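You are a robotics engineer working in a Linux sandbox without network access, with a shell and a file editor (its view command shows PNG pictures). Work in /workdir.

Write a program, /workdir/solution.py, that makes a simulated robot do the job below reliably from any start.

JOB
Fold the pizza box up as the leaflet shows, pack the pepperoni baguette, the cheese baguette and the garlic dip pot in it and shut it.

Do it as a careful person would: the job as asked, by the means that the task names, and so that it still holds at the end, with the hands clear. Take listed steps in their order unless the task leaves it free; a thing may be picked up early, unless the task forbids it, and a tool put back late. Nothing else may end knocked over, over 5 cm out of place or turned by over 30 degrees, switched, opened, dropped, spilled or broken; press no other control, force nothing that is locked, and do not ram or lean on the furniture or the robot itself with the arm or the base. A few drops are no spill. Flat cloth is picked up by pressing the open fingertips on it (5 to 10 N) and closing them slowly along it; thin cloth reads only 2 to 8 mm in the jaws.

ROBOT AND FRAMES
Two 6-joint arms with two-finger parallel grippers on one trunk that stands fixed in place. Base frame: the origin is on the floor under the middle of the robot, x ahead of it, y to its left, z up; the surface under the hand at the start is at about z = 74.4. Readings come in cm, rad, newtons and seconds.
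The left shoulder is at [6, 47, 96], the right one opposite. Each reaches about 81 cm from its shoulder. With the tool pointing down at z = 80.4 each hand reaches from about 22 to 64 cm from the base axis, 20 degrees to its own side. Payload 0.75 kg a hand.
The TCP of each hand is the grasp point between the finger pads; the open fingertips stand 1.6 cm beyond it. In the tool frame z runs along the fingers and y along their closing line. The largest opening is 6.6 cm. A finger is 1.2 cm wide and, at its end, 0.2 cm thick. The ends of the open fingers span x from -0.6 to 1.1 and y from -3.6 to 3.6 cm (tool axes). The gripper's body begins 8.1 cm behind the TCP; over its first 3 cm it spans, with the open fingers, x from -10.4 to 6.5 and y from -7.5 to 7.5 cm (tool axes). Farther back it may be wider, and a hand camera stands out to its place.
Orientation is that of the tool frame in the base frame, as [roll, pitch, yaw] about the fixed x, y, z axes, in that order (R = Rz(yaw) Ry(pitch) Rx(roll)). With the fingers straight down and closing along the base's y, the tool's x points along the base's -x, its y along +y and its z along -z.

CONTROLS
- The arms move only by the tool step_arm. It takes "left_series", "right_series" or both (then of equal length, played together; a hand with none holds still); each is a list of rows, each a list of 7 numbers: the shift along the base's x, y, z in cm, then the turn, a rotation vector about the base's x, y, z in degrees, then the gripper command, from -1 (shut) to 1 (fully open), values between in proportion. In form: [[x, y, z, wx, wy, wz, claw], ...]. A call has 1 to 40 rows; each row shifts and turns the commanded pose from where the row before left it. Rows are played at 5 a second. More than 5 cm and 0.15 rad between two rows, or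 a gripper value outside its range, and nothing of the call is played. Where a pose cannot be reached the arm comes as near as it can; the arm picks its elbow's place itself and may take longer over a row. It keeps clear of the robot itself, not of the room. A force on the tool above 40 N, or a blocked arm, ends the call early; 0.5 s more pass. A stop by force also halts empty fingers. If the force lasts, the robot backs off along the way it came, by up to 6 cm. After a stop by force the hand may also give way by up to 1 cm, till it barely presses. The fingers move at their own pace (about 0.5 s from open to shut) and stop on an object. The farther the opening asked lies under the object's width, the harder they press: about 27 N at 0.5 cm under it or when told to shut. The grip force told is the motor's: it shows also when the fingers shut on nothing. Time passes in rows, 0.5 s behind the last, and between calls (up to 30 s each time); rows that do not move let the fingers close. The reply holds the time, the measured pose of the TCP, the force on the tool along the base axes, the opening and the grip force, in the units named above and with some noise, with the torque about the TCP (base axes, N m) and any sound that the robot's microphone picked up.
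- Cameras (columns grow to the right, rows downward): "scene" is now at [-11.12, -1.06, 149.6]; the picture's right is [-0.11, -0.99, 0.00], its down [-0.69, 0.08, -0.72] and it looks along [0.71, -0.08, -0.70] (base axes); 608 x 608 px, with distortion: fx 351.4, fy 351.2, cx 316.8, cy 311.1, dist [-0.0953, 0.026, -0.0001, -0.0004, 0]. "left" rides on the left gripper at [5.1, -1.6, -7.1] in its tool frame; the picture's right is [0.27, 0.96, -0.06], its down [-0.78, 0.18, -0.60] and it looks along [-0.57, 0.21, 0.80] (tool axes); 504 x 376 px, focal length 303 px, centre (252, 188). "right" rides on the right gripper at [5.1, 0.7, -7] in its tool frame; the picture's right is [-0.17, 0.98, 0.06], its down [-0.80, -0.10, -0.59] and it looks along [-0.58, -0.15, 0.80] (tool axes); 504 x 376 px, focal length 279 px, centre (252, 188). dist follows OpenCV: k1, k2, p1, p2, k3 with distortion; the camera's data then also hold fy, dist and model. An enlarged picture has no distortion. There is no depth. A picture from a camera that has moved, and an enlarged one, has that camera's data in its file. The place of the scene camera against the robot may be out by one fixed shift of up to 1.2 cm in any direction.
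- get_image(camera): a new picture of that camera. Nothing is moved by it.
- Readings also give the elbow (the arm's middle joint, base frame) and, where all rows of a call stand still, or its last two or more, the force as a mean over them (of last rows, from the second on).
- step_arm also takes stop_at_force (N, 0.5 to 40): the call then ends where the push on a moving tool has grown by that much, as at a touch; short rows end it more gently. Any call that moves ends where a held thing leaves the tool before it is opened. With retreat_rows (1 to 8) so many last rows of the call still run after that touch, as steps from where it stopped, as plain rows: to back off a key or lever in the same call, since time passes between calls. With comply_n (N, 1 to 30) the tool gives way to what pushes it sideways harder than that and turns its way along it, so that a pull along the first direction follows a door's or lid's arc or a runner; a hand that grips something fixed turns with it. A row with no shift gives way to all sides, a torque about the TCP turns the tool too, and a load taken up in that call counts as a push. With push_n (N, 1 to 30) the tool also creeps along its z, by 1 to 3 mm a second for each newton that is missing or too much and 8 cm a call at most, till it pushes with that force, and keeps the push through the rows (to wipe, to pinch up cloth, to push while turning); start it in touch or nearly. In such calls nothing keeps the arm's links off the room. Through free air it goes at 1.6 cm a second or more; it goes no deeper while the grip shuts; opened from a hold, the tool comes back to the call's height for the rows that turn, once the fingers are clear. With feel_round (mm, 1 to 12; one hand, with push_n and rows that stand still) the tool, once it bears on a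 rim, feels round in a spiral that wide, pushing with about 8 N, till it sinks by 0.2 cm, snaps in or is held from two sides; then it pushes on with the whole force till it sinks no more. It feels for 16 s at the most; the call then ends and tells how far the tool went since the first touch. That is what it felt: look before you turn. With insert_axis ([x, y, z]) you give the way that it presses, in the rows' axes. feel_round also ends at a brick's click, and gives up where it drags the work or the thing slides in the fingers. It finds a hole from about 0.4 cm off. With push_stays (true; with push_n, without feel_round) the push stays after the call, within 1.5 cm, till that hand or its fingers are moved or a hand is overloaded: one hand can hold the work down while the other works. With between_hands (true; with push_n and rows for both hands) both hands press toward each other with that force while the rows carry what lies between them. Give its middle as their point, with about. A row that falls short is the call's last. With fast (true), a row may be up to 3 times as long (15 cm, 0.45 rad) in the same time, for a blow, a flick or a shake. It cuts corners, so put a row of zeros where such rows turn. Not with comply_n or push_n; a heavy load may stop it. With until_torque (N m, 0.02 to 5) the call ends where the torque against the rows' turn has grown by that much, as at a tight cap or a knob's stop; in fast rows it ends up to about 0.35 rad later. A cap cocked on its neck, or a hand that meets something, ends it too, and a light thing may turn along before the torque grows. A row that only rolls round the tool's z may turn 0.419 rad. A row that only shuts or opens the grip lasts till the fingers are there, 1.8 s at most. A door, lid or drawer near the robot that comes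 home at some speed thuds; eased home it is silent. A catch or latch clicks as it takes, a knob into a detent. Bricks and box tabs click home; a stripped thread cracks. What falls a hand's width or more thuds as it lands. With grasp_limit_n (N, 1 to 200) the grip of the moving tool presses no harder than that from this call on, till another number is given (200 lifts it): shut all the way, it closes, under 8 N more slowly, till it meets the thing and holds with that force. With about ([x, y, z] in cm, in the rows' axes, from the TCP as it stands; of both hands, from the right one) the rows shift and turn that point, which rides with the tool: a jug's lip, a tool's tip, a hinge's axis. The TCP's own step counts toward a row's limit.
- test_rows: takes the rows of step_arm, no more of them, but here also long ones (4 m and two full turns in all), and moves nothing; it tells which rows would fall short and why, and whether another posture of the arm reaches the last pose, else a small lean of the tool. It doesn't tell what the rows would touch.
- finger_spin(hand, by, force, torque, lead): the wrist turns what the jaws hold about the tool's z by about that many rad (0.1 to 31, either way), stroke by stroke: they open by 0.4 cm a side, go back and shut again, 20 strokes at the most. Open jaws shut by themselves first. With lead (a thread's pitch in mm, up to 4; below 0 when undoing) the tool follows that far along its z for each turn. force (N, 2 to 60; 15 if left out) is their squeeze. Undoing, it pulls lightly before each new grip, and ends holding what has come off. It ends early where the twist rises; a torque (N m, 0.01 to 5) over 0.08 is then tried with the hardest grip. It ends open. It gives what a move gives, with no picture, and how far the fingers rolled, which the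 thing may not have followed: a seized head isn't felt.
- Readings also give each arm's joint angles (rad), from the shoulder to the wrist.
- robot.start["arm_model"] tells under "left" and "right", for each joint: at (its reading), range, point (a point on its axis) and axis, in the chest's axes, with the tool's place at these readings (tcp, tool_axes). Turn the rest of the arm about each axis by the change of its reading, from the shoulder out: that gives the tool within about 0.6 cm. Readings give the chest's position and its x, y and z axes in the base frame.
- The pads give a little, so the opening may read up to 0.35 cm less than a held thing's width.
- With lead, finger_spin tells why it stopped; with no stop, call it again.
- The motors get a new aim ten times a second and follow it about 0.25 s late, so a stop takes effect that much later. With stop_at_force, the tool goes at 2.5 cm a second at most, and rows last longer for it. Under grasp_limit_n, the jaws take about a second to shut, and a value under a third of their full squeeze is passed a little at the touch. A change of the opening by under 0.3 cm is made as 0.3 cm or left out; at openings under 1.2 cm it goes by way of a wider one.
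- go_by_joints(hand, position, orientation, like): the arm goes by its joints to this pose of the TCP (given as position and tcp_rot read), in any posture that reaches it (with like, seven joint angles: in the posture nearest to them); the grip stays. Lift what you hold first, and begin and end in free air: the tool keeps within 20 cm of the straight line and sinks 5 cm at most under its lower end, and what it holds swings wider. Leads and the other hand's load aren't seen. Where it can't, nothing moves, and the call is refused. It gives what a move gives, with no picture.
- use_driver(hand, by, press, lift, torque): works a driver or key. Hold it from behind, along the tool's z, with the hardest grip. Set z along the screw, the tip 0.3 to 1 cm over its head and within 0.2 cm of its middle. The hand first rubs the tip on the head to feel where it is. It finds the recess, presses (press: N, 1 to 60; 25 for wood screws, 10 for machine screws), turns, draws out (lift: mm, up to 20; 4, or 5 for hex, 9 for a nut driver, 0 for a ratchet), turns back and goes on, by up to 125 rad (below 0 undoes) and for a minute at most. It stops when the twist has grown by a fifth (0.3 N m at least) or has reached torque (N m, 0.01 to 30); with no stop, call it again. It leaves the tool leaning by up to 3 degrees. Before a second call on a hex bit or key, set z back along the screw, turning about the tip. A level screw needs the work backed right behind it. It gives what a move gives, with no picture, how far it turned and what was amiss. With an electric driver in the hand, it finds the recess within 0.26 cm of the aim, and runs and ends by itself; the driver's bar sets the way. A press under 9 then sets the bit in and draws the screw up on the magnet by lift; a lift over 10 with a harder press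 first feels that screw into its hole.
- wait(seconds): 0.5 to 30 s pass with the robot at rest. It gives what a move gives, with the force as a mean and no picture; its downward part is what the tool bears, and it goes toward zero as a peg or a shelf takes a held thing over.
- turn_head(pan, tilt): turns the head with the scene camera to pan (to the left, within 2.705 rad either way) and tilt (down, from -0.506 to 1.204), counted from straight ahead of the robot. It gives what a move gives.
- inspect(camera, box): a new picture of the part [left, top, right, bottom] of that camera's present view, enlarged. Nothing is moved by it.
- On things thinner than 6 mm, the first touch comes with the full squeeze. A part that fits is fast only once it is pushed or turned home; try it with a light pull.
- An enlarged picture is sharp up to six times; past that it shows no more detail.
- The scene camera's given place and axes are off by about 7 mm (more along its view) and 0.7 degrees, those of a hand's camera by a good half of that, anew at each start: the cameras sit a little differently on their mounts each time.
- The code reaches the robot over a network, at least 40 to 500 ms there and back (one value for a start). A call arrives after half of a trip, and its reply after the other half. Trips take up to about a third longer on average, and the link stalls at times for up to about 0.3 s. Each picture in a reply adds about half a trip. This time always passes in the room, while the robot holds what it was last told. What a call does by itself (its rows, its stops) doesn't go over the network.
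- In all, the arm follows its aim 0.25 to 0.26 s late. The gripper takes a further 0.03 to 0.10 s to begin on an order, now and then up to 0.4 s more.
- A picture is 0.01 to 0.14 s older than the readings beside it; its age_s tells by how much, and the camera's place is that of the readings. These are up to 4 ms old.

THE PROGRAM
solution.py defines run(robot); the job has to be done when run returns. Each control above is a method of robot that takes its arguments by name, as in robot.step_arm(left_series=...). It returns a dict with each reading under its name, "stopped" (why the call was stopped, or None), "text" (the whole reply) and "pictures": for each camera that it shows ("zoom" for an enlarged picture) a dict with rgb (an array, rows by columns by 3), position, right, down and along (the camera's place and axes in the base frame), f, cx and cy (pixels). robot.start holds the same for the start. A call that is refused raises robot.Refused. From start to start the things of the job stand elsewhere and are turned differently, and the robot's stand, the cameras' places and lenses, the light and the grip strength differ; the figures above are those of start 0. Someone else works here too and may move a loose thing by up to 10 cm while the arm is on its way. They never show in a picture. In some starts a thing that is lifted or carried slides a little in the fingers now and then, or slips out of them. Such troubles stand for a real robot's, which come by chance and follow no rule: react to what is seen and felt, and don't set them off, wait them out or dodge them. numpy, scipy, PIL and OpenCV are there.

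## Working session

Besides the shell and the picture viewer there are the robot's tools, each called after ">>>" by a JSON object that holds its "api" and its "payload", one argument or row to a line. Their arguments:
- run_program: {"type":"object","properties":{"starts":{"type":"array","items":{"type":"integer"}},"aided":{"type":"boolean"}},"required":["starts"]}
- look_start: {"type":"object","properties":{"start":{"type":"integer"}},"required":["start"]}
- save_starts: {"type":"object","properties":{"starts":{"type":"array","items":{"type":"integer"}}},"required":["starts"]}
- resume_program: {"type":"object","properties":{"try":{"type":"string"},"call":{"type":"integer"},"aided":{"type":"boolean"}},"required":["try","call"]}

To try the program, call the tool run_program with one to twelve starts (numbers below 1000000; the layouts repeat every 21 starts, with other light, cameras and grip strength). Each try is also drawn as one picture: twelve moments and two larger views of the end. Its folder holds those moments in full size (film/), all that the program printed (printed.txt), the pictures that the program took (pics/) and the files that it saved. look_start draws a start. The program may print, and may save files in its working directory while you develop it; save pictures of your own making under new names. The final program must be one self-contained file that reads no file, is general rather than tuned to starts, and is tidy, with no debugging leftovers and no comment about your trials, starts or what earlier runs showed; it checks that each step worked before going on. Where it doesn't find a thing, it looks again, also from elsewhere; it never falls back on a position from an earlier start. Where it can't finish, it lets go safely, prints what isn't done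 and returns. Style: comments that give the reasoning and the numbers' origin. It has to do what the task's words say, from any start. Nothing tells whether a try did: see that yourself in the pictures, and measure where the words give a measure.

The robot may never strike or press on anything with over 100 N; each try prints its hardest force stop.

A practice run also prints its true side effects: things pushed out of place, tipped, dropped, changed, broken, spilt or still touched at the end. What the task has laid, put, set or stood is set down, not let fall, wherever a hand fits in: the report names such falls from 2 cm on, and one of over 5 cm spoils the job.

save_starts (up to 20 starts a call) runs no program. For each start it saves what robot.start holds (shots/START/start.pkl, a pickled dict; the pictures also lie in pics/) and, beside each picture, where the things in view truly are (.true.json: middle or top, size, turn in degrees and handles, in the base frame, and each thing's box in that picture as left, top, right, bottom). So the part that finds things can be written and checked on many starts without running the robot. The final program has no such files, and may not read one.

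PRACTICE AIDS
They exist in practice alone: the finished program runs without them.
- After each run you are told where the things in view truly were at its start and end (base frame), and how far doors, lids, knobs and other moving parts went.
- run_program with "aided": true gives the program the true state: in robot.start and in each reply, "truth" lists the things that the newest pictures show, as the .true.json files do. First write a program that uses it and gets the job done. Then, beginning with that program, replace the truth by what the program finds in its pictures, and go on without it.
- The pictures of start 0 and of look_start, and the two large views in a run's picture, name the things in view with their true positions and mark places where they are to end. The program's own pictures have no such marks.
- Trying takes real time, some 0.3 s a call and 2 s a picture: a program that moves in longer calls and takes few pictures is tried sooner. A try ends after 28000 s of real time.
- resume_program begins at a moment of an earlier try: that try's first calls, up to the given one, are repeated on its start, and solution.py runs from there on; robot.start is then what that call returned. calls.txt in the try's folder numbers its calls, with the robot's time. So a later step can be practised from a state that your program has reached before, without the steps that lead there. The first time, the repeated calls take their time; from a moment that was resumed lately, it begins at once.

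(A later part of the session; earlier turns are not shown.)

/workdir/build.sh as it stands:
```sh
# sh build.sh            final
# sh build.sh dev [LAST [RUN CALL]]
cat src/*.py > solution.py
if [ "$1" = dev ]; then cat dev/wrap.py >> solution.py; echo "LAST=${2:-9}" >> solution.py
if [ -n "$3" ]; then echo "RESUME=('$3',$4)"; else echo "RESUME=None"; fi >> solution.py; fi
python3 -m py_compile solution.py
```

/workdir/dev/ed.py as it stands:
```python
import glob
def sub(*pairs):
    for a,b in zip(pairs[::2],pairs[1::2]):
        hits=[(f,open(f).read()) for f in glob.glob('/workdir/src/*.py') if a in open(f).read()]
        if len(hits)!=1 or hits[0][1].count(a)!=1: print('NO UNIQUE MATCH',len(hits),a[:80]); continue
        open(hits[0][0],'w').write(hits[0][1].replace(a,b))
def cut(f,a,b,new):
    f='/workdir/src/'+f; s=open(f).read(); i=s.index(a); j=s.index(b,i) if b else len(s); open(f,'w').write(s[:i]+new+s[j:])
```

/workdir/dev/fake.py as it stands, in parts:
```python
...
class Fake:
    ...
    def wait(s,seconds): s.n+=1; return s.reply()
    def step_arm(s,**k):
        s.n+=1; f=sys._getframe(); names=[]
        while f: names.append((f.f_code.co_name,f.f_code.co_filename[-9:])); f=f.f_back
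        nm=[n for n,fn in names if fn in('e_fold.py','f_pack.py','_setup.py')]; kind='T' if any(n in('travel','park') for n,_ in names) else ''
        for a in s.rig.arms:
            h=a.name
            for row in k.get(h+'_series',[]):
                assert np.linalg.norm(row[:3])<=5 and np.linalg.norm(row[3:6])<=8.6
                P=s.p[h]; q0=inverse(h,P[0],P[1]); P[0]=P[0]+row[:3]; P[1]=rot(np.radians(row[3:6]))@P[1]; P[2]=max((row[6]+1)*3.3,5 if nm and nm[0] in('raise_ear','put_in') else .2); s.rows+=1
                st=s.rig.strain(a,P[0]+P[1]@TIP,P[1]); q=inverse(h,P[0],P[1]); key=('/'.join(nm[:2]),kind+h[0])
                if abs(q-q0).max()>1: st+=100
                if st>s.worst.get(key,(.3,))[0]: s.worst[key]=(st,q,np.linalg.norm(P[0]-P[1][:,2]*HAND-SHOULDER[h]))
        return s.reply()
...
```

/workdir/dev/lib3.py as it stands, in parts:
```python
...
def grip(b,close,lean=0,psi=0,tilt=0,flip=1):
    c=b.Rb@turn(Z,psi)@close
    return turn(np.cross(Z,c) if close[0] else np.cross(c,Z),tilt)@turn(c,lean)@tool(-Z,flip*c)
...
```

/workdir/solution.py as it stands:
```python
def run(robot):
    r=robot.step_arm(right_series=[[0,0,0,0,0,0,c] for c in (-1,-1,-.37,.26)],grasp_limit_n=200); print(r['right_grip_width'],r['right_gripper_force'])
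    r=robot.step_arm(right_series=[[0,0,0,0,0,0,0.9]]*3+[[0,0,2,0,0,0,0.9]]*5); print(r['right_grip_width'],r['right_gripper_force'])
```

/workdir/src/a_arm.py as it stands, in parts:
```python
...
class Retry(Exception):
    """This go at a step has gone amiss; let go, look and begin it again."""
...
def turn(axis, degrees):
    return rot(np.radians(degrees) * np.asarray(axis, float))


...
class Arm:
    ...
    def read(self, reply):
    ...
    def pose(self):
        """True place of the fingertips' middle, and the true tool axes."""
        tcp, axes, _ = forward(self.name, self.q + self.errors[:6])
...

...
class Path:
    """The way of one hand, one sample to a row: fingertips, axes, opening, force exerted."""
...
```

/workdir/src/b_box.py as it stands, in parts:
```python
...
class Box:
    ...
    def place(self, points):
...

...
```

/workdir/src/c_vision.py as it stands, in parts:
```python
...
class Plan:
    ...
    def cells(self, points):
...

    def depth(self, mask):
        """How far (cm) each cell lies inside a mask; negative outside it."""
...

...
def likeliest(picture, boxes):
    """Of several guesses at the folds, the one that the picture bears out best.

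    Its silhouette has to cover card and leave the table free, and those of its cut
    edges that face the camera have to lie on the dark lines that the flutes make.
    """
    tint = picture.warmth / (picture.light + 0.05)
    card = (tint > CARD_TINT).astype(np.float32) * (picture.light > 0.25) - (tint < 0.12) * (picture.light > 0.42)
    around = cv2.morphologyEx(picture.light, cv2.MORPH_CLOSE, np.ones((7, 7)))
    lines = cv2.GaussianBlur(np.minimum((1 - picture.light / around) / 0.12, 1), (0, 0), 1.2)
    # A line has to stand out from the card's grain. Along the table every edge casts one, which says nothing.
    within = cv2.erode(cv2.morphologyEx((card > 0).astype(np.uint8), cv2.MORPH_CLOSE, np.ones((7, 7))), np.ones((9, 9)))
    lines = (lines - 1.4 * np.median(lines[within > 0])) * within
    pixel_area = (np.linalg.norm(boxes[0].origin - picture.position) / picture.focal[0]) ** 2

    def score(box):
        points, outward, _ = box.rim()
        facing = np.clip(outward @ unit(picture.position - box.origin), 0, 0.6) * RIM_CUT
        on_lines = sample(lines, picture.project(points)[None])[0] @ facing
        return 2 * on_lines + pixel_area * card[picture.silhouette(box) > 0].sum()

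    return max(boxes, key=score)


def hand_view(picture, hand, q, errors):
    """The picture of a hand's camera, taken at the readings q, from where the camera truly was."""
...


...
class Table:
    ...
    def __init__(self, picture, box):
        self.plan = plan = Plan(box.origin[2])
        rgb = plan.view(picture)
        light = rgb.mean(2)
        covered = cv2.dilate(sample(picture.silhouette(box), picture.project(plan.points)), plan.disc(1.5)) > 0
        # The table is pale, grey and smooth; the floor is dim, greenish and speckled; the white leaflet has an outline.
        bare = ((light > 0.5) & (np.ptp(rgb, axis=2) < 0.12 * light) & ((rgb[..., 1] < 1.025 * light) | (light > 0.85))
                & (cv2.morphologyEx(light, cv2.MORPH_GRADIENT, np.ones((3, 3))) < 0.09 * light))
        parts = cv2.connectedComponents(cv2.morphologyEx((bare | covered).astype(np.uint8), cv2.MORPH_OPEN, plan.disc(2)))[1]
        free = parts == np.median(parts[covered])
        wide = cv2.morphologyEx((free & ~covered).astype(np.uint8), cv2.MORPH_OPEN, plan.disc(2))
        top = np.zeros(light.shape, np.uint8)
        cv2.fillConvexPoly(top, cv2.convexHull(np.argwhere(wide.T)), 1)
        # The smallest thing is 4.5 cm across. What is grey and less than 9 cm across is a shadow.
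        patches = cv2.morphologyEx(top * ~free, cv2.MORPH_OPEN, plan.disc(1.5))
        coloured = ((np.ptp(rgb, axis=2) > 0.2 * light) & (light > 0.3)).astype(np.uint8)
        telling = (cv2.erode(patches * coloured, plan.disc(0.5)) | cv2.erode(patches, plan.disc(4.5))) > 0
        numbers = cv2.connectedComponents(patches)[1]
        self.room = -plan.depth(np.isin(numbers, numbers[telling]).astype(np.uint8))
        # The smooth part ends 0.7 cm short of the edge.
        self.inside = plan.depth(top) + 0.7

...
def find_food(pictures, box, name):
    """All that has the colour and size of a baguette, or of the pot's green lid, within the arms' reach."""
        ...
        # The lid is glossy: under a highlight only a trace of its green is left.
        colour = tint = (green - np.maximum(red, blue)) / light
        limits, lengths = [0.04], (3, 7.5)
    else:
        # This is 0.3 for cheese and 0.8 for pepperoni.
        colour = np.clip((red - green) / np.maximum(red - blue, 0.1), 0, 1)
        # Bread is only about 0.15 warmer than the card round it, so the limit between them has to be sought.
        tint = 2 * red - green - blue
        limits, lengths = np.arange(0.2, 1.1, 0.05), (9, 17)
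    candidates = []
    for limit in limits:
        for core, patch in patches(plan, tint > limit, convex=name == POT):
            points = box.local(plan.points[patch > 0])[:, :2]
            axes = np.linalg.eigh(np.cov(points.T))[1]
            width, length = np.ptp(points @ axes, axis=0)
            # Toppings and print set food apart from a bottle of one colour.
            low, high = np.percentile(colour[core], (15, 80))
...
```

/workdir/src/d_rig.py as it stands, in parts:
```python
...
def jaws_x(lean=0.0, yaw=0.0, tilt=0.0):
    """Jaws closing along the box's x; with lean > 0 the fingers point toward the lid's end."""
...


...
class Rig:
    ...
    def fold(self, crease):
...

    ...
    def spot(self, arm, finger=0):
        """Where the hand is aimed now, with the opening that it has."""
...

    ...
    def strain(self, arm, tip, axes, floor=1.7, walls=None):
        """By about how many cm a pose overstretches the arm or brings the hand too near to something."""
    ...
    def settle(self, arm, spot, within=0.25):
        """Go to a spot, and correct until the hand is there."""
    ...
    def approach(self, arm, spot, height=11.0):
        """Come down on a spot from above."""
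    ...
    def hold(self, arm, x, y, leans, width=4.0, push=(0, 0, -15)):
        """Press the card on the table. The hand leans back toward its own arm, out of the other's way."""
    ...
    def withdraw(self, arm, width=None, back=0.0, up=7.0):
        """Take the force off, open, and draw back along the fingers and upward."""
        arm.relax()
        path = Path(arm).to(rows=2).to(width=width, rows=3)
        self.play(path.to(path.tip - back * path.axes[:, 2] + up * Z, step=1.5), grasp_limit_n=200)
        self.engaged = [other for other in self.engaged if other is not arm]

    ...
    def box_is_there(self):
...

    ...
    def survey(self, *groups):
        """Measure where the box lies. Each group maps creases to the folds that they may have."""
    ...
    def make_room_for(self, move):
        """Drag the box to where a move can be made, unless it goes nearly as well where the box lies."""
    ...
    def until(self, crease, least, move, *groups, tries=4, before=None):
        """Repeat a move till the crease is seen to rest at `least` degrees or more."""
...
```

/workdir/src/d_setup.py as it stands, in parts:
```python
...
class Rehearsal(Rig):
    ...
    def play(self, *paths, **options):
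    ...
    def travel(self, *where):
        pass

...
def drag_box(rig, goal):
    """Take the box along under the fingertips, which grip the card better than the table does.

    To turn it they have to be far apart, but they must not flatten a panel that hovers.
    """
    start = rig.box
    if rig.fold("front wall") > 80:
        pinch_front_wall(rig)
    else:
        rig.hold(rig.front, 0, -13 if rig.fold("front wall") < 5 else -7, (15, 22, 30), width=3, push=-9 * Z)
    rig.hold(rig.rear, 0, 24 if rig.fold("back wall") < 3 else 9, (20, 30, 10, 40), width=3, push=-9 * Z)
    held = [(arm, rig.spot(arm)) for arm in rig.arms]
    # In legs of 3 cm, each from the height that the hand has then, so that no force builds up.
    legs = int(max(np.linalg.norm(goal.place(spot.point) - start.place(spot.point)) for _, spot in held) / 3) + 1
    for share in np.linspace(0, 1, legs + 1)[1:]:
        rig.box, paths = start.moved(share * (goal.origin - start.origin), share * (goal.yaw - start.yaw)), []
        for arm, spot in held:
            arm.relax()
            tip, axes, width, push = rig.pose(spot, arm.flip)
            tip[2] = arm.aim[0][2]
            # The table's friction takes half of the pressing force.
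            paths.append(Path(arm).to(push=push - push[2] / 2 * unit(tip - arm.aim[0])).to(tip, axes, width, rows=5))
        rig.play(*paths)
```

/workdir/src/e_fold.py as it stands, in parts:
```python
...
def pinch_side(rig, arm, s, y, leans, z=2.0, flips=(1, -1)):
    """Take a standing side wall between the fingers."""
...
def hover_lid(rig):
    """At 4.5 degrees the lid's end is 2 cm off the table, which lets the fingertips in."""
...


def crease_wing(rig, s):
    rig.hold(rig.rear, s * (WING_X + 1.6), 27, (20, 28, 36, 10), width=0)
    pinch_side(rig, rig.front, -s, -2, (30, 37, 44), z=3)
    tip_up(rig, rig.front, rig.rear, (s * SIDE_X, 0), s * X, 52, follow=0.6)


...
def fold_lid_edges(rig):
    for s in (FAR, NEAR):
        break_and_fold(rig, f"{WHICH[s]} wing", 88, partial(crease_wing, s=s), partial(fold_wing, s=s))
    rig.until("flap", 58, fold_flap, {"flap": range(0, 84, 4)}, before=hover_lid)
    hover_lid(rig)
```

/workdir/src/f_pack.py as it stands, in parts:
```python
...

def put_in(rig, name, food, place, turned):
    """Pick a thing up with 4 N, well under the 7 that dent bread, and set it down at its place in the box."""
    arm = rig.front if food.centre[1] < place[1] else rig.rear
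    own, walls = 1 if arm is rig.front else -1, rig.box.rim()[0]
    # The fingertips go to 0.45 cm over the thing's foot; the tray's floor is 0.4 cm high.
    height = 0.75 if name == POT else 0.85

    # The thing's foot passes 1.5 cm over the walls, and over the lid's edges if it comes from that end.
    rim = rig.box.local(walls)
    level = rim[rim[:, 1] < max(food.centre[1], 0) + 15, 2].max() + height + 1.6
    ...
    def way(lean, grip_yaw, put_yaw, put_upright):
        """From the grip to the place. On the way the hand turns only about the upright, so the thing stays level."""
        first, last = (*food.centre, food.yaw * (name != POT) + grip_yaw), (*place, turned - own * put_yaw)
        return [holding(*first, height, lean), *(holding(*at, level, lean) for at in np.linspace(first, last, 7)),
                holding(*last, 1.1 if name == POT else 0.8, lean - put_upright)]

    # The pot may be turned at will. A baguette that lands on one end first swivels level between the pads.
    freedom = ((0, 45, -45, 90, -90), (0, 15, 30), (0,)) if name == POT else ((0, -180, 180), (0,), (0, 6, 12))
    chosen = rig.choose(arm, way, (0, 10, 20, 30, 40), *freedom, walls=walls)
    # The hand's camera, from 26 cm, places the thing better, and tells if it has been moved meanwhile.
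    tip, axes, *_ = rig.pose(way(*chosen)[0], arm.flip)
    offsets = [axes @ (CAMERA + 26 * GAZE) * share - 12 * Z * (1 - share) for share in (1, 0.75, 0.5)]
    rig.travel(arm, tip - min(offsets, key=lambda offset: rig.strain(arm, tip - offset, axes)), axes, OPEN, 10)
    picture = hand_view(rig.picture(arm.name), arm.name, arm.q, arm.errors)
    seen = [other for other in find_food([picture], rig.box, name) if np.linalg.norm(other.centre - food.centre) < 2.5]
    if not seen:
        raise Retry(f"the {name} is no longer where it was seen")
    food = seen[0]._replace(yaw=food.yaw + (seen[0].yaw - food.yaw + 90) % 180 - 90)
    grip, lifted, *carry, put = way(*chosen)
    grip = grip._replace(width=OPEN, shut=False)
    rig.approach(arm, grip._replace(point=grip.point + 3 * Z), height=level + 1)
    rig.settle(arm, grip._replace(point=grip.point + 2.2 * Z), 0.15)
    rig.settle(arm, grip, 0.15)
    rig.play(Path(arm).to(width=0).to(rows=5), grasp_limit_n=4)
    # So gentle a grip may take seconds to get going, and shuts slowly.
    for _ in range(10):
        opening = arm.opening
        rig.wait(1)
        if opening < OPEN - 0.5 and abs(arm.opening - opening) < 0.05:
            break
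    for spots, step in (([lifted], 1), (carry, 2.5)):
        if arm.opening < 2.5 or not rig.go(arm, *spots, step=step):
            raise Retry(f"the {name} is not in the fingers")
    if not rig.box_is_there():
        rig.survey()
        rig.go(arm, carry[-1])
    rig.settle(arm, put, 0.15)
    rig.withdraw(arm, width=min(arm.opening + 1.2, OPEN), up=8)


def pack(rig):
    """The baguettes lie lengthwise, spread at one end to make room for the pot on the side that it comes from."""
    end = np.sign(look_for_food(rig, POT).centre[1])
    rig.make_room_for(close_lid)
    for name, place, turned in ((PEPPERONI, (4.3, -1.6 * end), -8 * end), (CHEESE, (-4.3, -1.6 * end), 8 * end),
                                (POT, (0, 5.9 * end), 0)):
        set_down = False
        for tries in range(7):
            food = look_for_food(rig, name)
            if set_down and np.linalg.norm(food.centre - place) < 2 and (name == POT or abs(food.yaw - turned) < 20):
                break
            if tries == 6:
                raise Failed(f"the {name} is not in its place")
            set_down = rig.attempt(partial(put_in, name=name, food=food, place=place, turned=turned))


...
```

```bash
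cd /workdir && python3 - <<'E'
exec(open('/workdir/dev/ed.py').read())
sub('np.ones((9, 9))','np.ones((15, 15))',
'pinch_side(rig, rig.front, -s, -2, (30, 37, 44), z=3)','pinch_side(rig, rig.front, -s, -2, (30, 37, 44), z=2.4)',
'''        path = Path(arm).to(rows=2).to(width=width, rows=3)
        self.play(path.to(path.tip - back * path.axes[:, 2] + up * Z, step=1.5), grasp_limit_n=200)
''','''        self.play(Path(arm).to(rows=2).to(width=width, rows=3))
        # A limit on the grip is lifted only now that the jaws are open.
        tip, axes = arm.aim
        self.play(Path(arm).to(tip - back * axes[:, 2] + up * Z, width=width, step=1.5), grasp_limit_n=200)
''',
'''        self.room = -plan.depth(np.isin(numbers, numbers[telling]).astype(np.uint8))
''','''        things = np.isin(numbers, numbers[telling]).astype(np.uint8)
        # The pot may stand too close to the box to show as a patch of its own.
        for pot in find_food([picture], box, POT):
            cv2.circle(things, plan.cells(box.place((*pot.centre, 0))).round().astype(int), round(2.5 / plan.cell), 1, -1)
        self.room = -plan.depth(things)
''',
'''    To turn it they have to be far apart, but they must not flatten a panel that hovers.
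''','''    To turn it they have to be far apart; but a panel that hovers is pressed only where nothing else is in reach.
''',
'''    rig.hold(rig.rear, 0, 24 if rig.fold("back wall") < 3 else 9, (20''','''    on_base = rig.fold("back wall") > 3 and rig.strain(rig.rear, *rig.pose(Spot((0, 9, 0), jaws_x(-40, 20), 0), -1)[:2]) < 1
    rig.hold(rig.rear, 0, 9 if on_base else 24, (20''',
'''    rig.until("flap", 58, fold_flap, {"flap": range(0, 84, 4)}, before=hover_lid)
    hover_lid(rig)
''','''    rig.until("flap", 58, fold_flap, {"flap": range(0, 84, 4)}, before=hover_lid)
    # Once it is packed, the box can be neither dragged nor tipped.
    for _ in range(2):
        rig.make_room_for(close_lid)
        hover_lid(rig)
''','''    rig.make_room_for(close_lid)
    for name, place''','''    for name, place''')
cut('f_pack.py','''    # The hand's camera, from 26 cm''','def pack(','''    # The hand's camera, from 26 cm, places the thing better, and tells if it has been moved meanwhile.
    tip, axes, *_ = rig.pose(way(*chosen)[0], arm.flip)
    offsets = [axes @ (CAMERA + 26 * GAZE) * share - 12 * Z * (1 - share) for share in (1, 0.75, 0.5)]
    lookout = tip - min(offsets, key=lambda offset: rig.strain(arm, tip - offset, axes))
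    for _ in range(2):
        rig.travel(arm, lookout, axes, OPEN, 10)
        food = seen_by_hand(rig, arm, name, food, within=2.5)
        if not food:
            raise Retry(f"the {name} is no longer where it was seen")
        grip, lifted, *carry, put = way(*chosen)
        above, near, around = (grip._replace(point=grip.point + z * Z, width=OPEN, shut=False) for z in (3.5, 2.4, 0))
        rig.approach(arm, above, height=level + 1)
        # The open jaws have 0.8 cm to spare on each side.
        if seen_by_hand(rig, arm, name, food, within=0.7):
            break
    rig.settle(arm, near, 0.15)
    rig.settle(arm, around, 0.15)
    grip_gently(rig, arm)
    try:
        for spots, step in (([lifted], 1), (carry, 2.5)):
            if arm.opening < 2.5 or not rig.go(arm, *spots, step=step):
                raise Retry(f"the {name} did not come along")
        if not rig.box_is_there():
            rig.survey()
            rig.go(arm, carry[-1])
        rig.settle(arm, put, 0.2)
    except (Retry, Failed):
        # What is still held in the air goes back to where it came from.
        if arm.opening > 2.5 and rig.spot(arm).point[2] > 2.5:
            rig.go(arm, min(carry, key=partial(rig.miss, arm)), lifted, step=2.5)
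            rig.go(arm, grip)
        raise
    finally:
        rig.withdraw(arm, width=min(arm.opening + 1.2, OPEN), up=8)


''')
sub('def put_in(rig','''def seen_by_hand(rig, arm, name, food, within):
    """The thing as the hand's camera sees it, if it lies within so many cm, sideways, of where it was."""
    picture = hand_view(rig.picture(arm.name), arm.name, arm.q, arm.errors)
    for seen in find_food([picture], rig.box, name):
        across, along = (seen.centre - food.centre) @ turn(Z, food.yaw)[:2, :2]
        turned = (seen.yaw - food.yaw + 90) % 180 - 90
        # One end of a baguette may be out of the picture.
        if abs(across) < within and (abs(along) < within if name == POT else abs(along) < 3 and abs(turned) < 15):
            return seen._replace(yaw=food.yaw + turned)
    return None


def grip_gently(rig, arm):
    """Grip with 4 N, well under the 7 that dent bread. Such a grip may take seconds to get going, and shuts slowly."""
    rig.play(Path(arm).to(width=0).to(rows=5), grasp_limit_n=4)
    for _ in range(10):
        opening = arm.opening
        rig.wait(1)
        if opening < OPEN - 0.5 and abs(arm.opening - opening) < 0.05:
            return


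def put_in(rig''','"""Pick a thing up with 4 N, well under the 7 that dent bread, and set it down at its place in the box."""','"""Pick a thing up and set it down at its place in the box."""',
'np.arange(0.2, 1.1, 0.05), (9, 17)','np.arange(0.2, 1.1, 0.05), (8, 17)')
E
sh build.sh dev; python3 dev/plan.py 11 3 18; cat dev/fake.py | head -30
```

```text
11 8s (36,-10,-14) ear(42,-9,-12) cN(46,-9,-4) cF(45,1,-4) ctop(44,-9,-8) wF(45,-19,4) close(42,-9,-4)
3 30s (33,-20,4) ear(40,-15,0) cF(40,-13,4) cfw(44,-15,4)(45,-3,-16) cwF(46,-5,-16)(40,-15,4) wN(42,-17,4) flap(40,-15,0) close(40,-11,0)
18 19s (38,-13,-6) ear(40,-13,8) cN(42,-11,12) cF(42,-13,12) cfw(42,-3,16) cwF(42,-17,4) cwN(44,-19,4) close(40,-11,4)
# kinematic dry run: python3 dev/fake.py x y yaw [side]
exec(open('/workdir/dev/load.py').read())
import inspect as I
STIFFNESS=STIFFNESS*1e6
class Fake:
    Refused=KeyError
    def __init__(s):
        s.p={'left':[np.array([28.7,1,94.8]),DOWN.copy(),6.6],'right':[np.array([32.4,-38.5,98.8]),DOWN.copy(),6.6]}; s.start=s.reply(); s.n=0; s.rows=0; s.worst={}
    def reply(s):
        r={'stopped':None}
        for h,(p,A,w) in s.p.items(): r.update({h+'_position':p.tolist(),h+'_tcp_rot':Rotation.from_matrix(A).as_euler('xyz'),h+'_grip_width':w,h+'_contact_force':[0,0,0],h+'_ft_torque':[0,0,0]})
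        return r
    def wait(s,seconds): s.n+=1; return s.reply()
    def step_arm(s,**k):
        s.n+=1; f=sys._getframe(); names=[]
        while f: names.append((f.f_code.co_name,f.f_code.co_filename[-9:])); f=f.f_back
        nm=[n for n,fn in names if fn in('e_fold.py','f_pack.py','_setup.py')]; kind='T' if any(n in('travel','park') for n,_ in names) else ''
        for a in s.rig.arms:
            h=a.name
            for row in k.get(h+'_series',[]):
                assert np.linalg.norm(row[:3])<=5 and np.linalg.norm(row[3:6])<=8.6
                P=s.p[h]; q0=inverse(h,P[0],P[1]); P[0]=P[0]+row[:3]; P[1]=rot(np.radians(row[3:6]))@P[1]; P[2]=max((row[6]+1)*3.3,5 if nm and nm[0] in('raise_ear','put_in') else .2); s.rows+=1
                st=s.rig.strain(a,P[0]+P[1]@TIP,P[1]); q=inverse(h,P[0],P[1]); key=('/'.join(nm[:2]),kind+h[0])
                if abs(q-q0).max()>1: st+=100
                if st>s.worst.get(key,(.3,))[0]: s.worst[key]=(st,q,np.linalg.norm(P[0]-P[1][:,2]*HAND-SHOULDER[h]))
        return s.reply()
def dry(x,y,yaw,side=1,verbose=True):
    f=Fake(); rig=f.rig=Rig(f); rig.box=Box((x,y*side,74.4),yaw,side); rig.survey=lambda *g:None; rig.park()
    def do(m,**a):
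        m(rig); rig.expect({SH[k]:v for k,v in a.items()}); rig.park()
```

```bash
cd /workdir && cat build.sh && wc -l src/*.py solution.py
```

```text
# sh build.sh            final
# sh build.sh dev [LAST [RUN CALL]]
cat src/*.py > solution.py
if [ "$1" = dev ]; then cat dev/wrap.py >> solution.py; echo "LAST=${2:-9}" >> solution.py
if [ -n "$3" ]; then echo "RESUME=('$3',$4)"; else echo "RESUME=None"; fi >> solution.py; fi
python3 -m py_compile solution.py
   192 src/a_arm.py
   118 src/b_box.py
   330 src/c_vision.py
   305 src/d_rig.py
   168 src/d_setup.py
   369 src/e_fold.py
   218 src/f_pack.py
  1790 solution.py
  3490 total
```

```bash
cd /workdir && cat src/f_pack.py
```

```text
# ------------------------------------------------------------------- packing

def look_for_food(rig, name):
    """Find a thing with the scene camera. Of the two baguettes, the redder has the pepperoni."""
    for reach in (None, 45, 24):
        if reach:
            # A parked hand may be hiding it.
            for arm, s in zip(rig.arms, (1, -1)):
                rig.travel(arm, np.array([reach, s * 68, 108]), DOWN, None, 0)
        thirds = [rig.enlarged(np.array(list(product((18, 82), (y, y + 50), rig.box.origin[2:])))) for y in (-75, -30, 15)]
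        found = [food for food in sorted(find_food(thirds, rig.box, name), key=lambda food: food.centre[0])
                 if rig.table.at(rig.box.place((*food.centre, 0)))[1] > -2]
        if name == POT and found:
            return max(found, key=lambda food: food.colour)
        if len(found) >= 2:
            return (max if name == PEPPERONI else min)(found[:2], key=lambda food: food.colour)
    raise Failed(f"the {name} is not to be seen")


def seen_by_hand(rig, arm, name, food, within):
    """The thing as the hand's camera sees it, if it lies within so many cm, sideways, of where it was."""
    picture = hand_view(rig.picture(arm.name), arm.name, arm.q, arm.errors)
    for seen in find_food([picture], rig.box, name):
        across, along = (seen.centre - food.centre) @ turn(Z, food.yaw)[:2, :2]
        turned = (seen.yaw - food.yaw + 90) % 180 - 90
        # One end of a baguette may be out of the picture.
        if abs(across) < within and (abs(along) < within if name == POT else abs(along) < 3 and abs(turned) < 15):
            return seen._replace(yaw=food.yaw + turned)
    return None


def grip_gently(rig, arm):
    """Grip with 4 N, well under the 7 that dent bread. Such a grip may take seconds to get going, and shuts slowly."""
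    rig.play(Path(arm).to(width=0).to(rows=5), grasp_limit_n=4)
    for _ in range(10):
        opening = arm.opening
        rig.wait(1)
        if opening < OPEN - 0.5 and abs(arm.opening - opening) < 0.05:
            return


def put_in(rig, name, food, place, turned):
    """Pick a thing up and set it down at its place in the box."""
    arm = rig.front if food.centre[1] < place[1] else rig.rear
    own, walls = 1 if arm is rig.front else -1, rig.box.rim()[0]
    # The fingertips go to 0.45 cm over the thing's foot; the tray's floor is 0.4 cm high.
    height = 0.75 if name == POT else 0.85

    # The thing's foot passes 1.5 cm over the walls, and over the lid's edges if it comes from that end.
    rim = rig.box.local(walls)
    level = rim[rim[:, 1] < max(food.centre[1], 0) + 15, 2].max() + height + 1.6

    def holding(x, y, yaw, z, lean):
        return Spot(np.array([x, y, z]), jaws_x(own * lean, yaw), food.width, shut=True)

    def way(lean, grip_yaw, put_yaw, put_upright):
        """From the grip to the place. On the way the hand turns only about the upright, so the thing stays level."""
        first, last = (*food.centre, food.yaw * (name != POT) + grip_yaw), (*place, turned - own * put_yaw)
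        return [holding(*first, height, lean), *(holding(*at, level, lean) for at in np.linspace(first, last, 7)),
                holding(*last, 1.1 if name == POT else 0.8, lean - put_upright)]

    # The pot may be turned at will. A baguette that lands on one end first swivels level between the pads.
    freedom = ((0, 45, -45, 90, -90), (0, 15, 30), (0,)) if name == POT else ((0, -180, 180), (0,), (0, 6, 12))
    chosen = rig.choose(arm, way, (0, 10, 20, 30, 40), *freedom, walls=walls)
    # The hand's camera, from 26 cm, places the thing better, and tells if it has been moved meanwhile.
    tip, axes, *_ = rig.pose(way(*chosen)[0], arm.flip)
    offsets = [axes @ (CAMERA + 26 * GAZE) * share - 12 * Z * (1 - share) for share in (1, 0.75, 0.5)]
    lookout = tip - min(offsets, key=lambda offset: rig.strain(arm, tip - offset, axes))
    for _ in range(2):
        rig.travel(arm, lookout, axes, OPEN, 10)
        food = seen_by_hand(rig, arm, name, food, within=2.5)
        if not food:
            raise Retry(f"the {name} is no longer where it was seen")
        grip, lifted, *carry, put = way(*chosen)
        above, near, around = (grip._replace(point=grip.point + z * Z, width=OPEN, shut=False) for z in (3.5, 2.4, 0))
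        rig.approach(arm, above, height=level + 1)
        # The open jaws have 0.8 cm to spare on each side.
        if seen_by_hand(rig, arm, name, food, within=0.7):
            break
    rig.settle(arm, near, 0.15)
    rig.settle(arm, around, 0.15)
    grip_gently(rig, arm)
    try:
        for spots, step in (([lifted], 1), (carry, 2.5)):
            if arm.opening < 2.5 or not rig.go(arm, *spots, step=step):
                raise Retry(f"the {name} did not come along")
        if not rig.box_is_there():
            rig.survey()
            rig.go(arm, carry[-1])
        rig.settle(arm, put, 0.2)
    except (Retry, Failed):
        # What is still held in the air goes back to where it came from.
        if arm.opening > 2.5 and rig.spot(arm).point[2] > 2.5:
            rig.go(arm, min(carry, key=partial(rig.miss, arm)), lifted, step=2.5)
            rig.go(arm, grip)
        raise
    finally:
        rig.withdraw(arm, width=min(arm.opening + 1.2, OPEN), up=8)


def pack(rig):
    """The baguettes lie lengthwise, spread at one end to make room for the pot on the side that it comes from."""
    end = np.sign(look_for_food(rig, POT).centre[1])
    for name, place, turned in ((PEPPERONI, (4.3, -1.6 * end), -8 * end), (CHEESE, (-4.3, -1.6 * end), 8 * end),
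                                (POT, (0, 5.9 * end), 0)):
        set_down = False
        for tries in range(7):
            food = look_for_food(rig, name)
            if set_down and np.linalg.norm(food.centre - place) < 2 and (name == POT or abs(food.yaw - turned) < 20):
                break
            if tries == 6:
                raise Failed(f"the {name} is not in its place")
            set_down = rig.attempt(partial(put_in, name=name, food=food, place=place, turned=turned))


# ------------------------------------------------------------------ shutting

def raise_lid(rig):
    """While the front hand holds the box by its near side, the rear one swings the lid up and over."""
    arm, held = rig.rear, rig.fold("back wall") + rig.fold("lid") < 115
    if held:
        # With its camera uppermost the holding hand stays clear of the near wing.
        pinch_side(rig, rig.front, NEAR, -3, (45,), z=2.9, flips=(1,))
        rig.bear_down(rig.front, -8 * Z)

    def spots(*places):
        return [Spot(point, jaws_y(-lean), 0) for *point, lean in places]

    def follow(way, seconds):
        for spot in way:
            rig.go(arm, spot, step=1.2, rows=3)
            if rig.miss(arm, spot) > 2:
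                raise Retry("something keeps the lid from going up")
        rig.wait(seconds)

    # Pushed at its end, the lid would fold at the weaker of its two creases, and its wings might come down
    # on the ears. So once its end is above the finger rail, at 47 degrees, the fingers slide in to 4 cm from
    # the back wall and stand that up first, near the holding hand.
    first, under, *swing = spots(
        (0, 38, 1.5, 47), (0, 35, 0.6, 47), (0, 34, 3, 57), (0, 32.5, 6, 66), (0, 30, 9.5, 74), (0, 27, 12, 78),
        (-1, 22, 12, 78), (-3, 17.6, 10.6, 74), (-5, 14.6, 8.1, 67), (-5, 12.4, 8.7, 65), (-5, 9.4, 8.8, 65))
    over = spots((*on_lid(90, 25, 9, off=0.3) - 3 * X, 68), (*on_lid(90, 30, 13, off=0.3), 72), (*on_lid(90, 40, 13, off=0.3), 65))
    last = spots((*on_lid(90, 52, 12.5, off=0.3), 58), (*on_lid(90, 65, 12, off=0.3), 50))
    rig.choose(arm, lambda: [first, under, *swing, *over, *last])
    rig.approach(arm, first)
    rig.settle(arm, under)
    rig.expect({"back wall": 55, "lid": 25})
    follow(swing, 25)
    follow(over, 10)
    # Once the creases have eased, the packed box is heavy enough to stay without the holding hand.
    if held:
        rig.withdraw(rig.front, width=2.5, back=12, up=0)
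    follow(last, 0.5)


def tuck_lid_in(rig):
    """The front hand straddles the lid's ridge, bends the flap in behind the front wall and presses the lid home."""
    arm, backer, rest = rig.front, rig.rear, rig.fold("flap")

    def astride(lid, flap):
        lower = on_card((0, WALL_Y), Y, (90, WALL), (lid, LID), (flap, 2.6), off=0.2)
        # The flap's crease pushes back with 1 N for 8 degrees.
        return between(lower, on_lid(90, lid, 17.8, off=0.25), push=max(flap - rest, 0) / 8 * Y)

    def backing(lean, yaw):
        return [Spot((0, y, 3.8), jaws_x(-lean, yaw), 5) for y in (14, 11.3)]

    first = astride(65, rest - 15)
    home = [between((0, y, 5.8), on_lid(90, lid, 17.5, off=0.25), push=-2 * Z)
            for lid, y in ((82, -9.7), (85, -10), (88, -10.3), (91, -10.4))]
    rig.choose(arm, lambda: [first, astride(74, 106), home[-1]])
    rig.approach(arm, first._replace(point=first.point + 3 * Z), height=16)
    rig.settle(arm, astride(67, rest - 15), 0.4)
    # The rear hand moves down to keep the back wall upright.
    rig.withdraw(backer, back=5, up=1)
    beside, against = backing(*rig.choose(backer, backing, (45, 50), (0,)))
    rig.approach(backer, beside, height=12)
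    rig.settle(backer, against, 0.15)
    for folds in ((72, rest), (73, 90), (74, 106), (77, 106), (79.5, 104)):
        rig.go(arm, astride(*folds), step=0.5, rows=3)
    for spot in home:
        if not rig.go(arm, spot, step=0.5, rows=3):
            raise Retry("something keeps the lid from going down")
    rig.wait(30)
    rig.expect({"back wall": 88, "lid": 91, "flap": 89})
    rig.withdraw(arm, up=9)
    rig.withdraw(backer, back=5, up=3)


def close_lid(rig):
    raise_lid(rig)
    tuck_lid_in(rig)


def shut(rig):
    for _ in range(3):
        rig.attempt(close_lid, {"back wall": range(0, 91, 8), "lid": range(3, 92, 8)})
        # A lid whose flap has not gone in springs open by 25 degrees or more.
        if rig.fold("back wall") + rig.fold("lid") > 172:
            return
    raise Failed("the lid does not stay shut")


def run(robot):
    steps = [("setting up", set_up), ("folding the sides up", fold_sides), ("turning the ears in", fold_ears),
             ("rolling the front wall over", fold_front), ("folding the lid's wings and flap", fold_lid_edges),
             ("packing", pack), ("shutting the box", shut)]
    rig = Rig(robot)
    for number, (_, step) in enumerate(steps):
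        try:
            step(rig)
        except (Failed, robot.Refused) as trouble:
            rig.park()
            print(f"Stopped: {trouble}. Not done: {', '.join(name for name, _ in steps[number:])}.")
            return
    print("The box is folded, packed and shut.")
```

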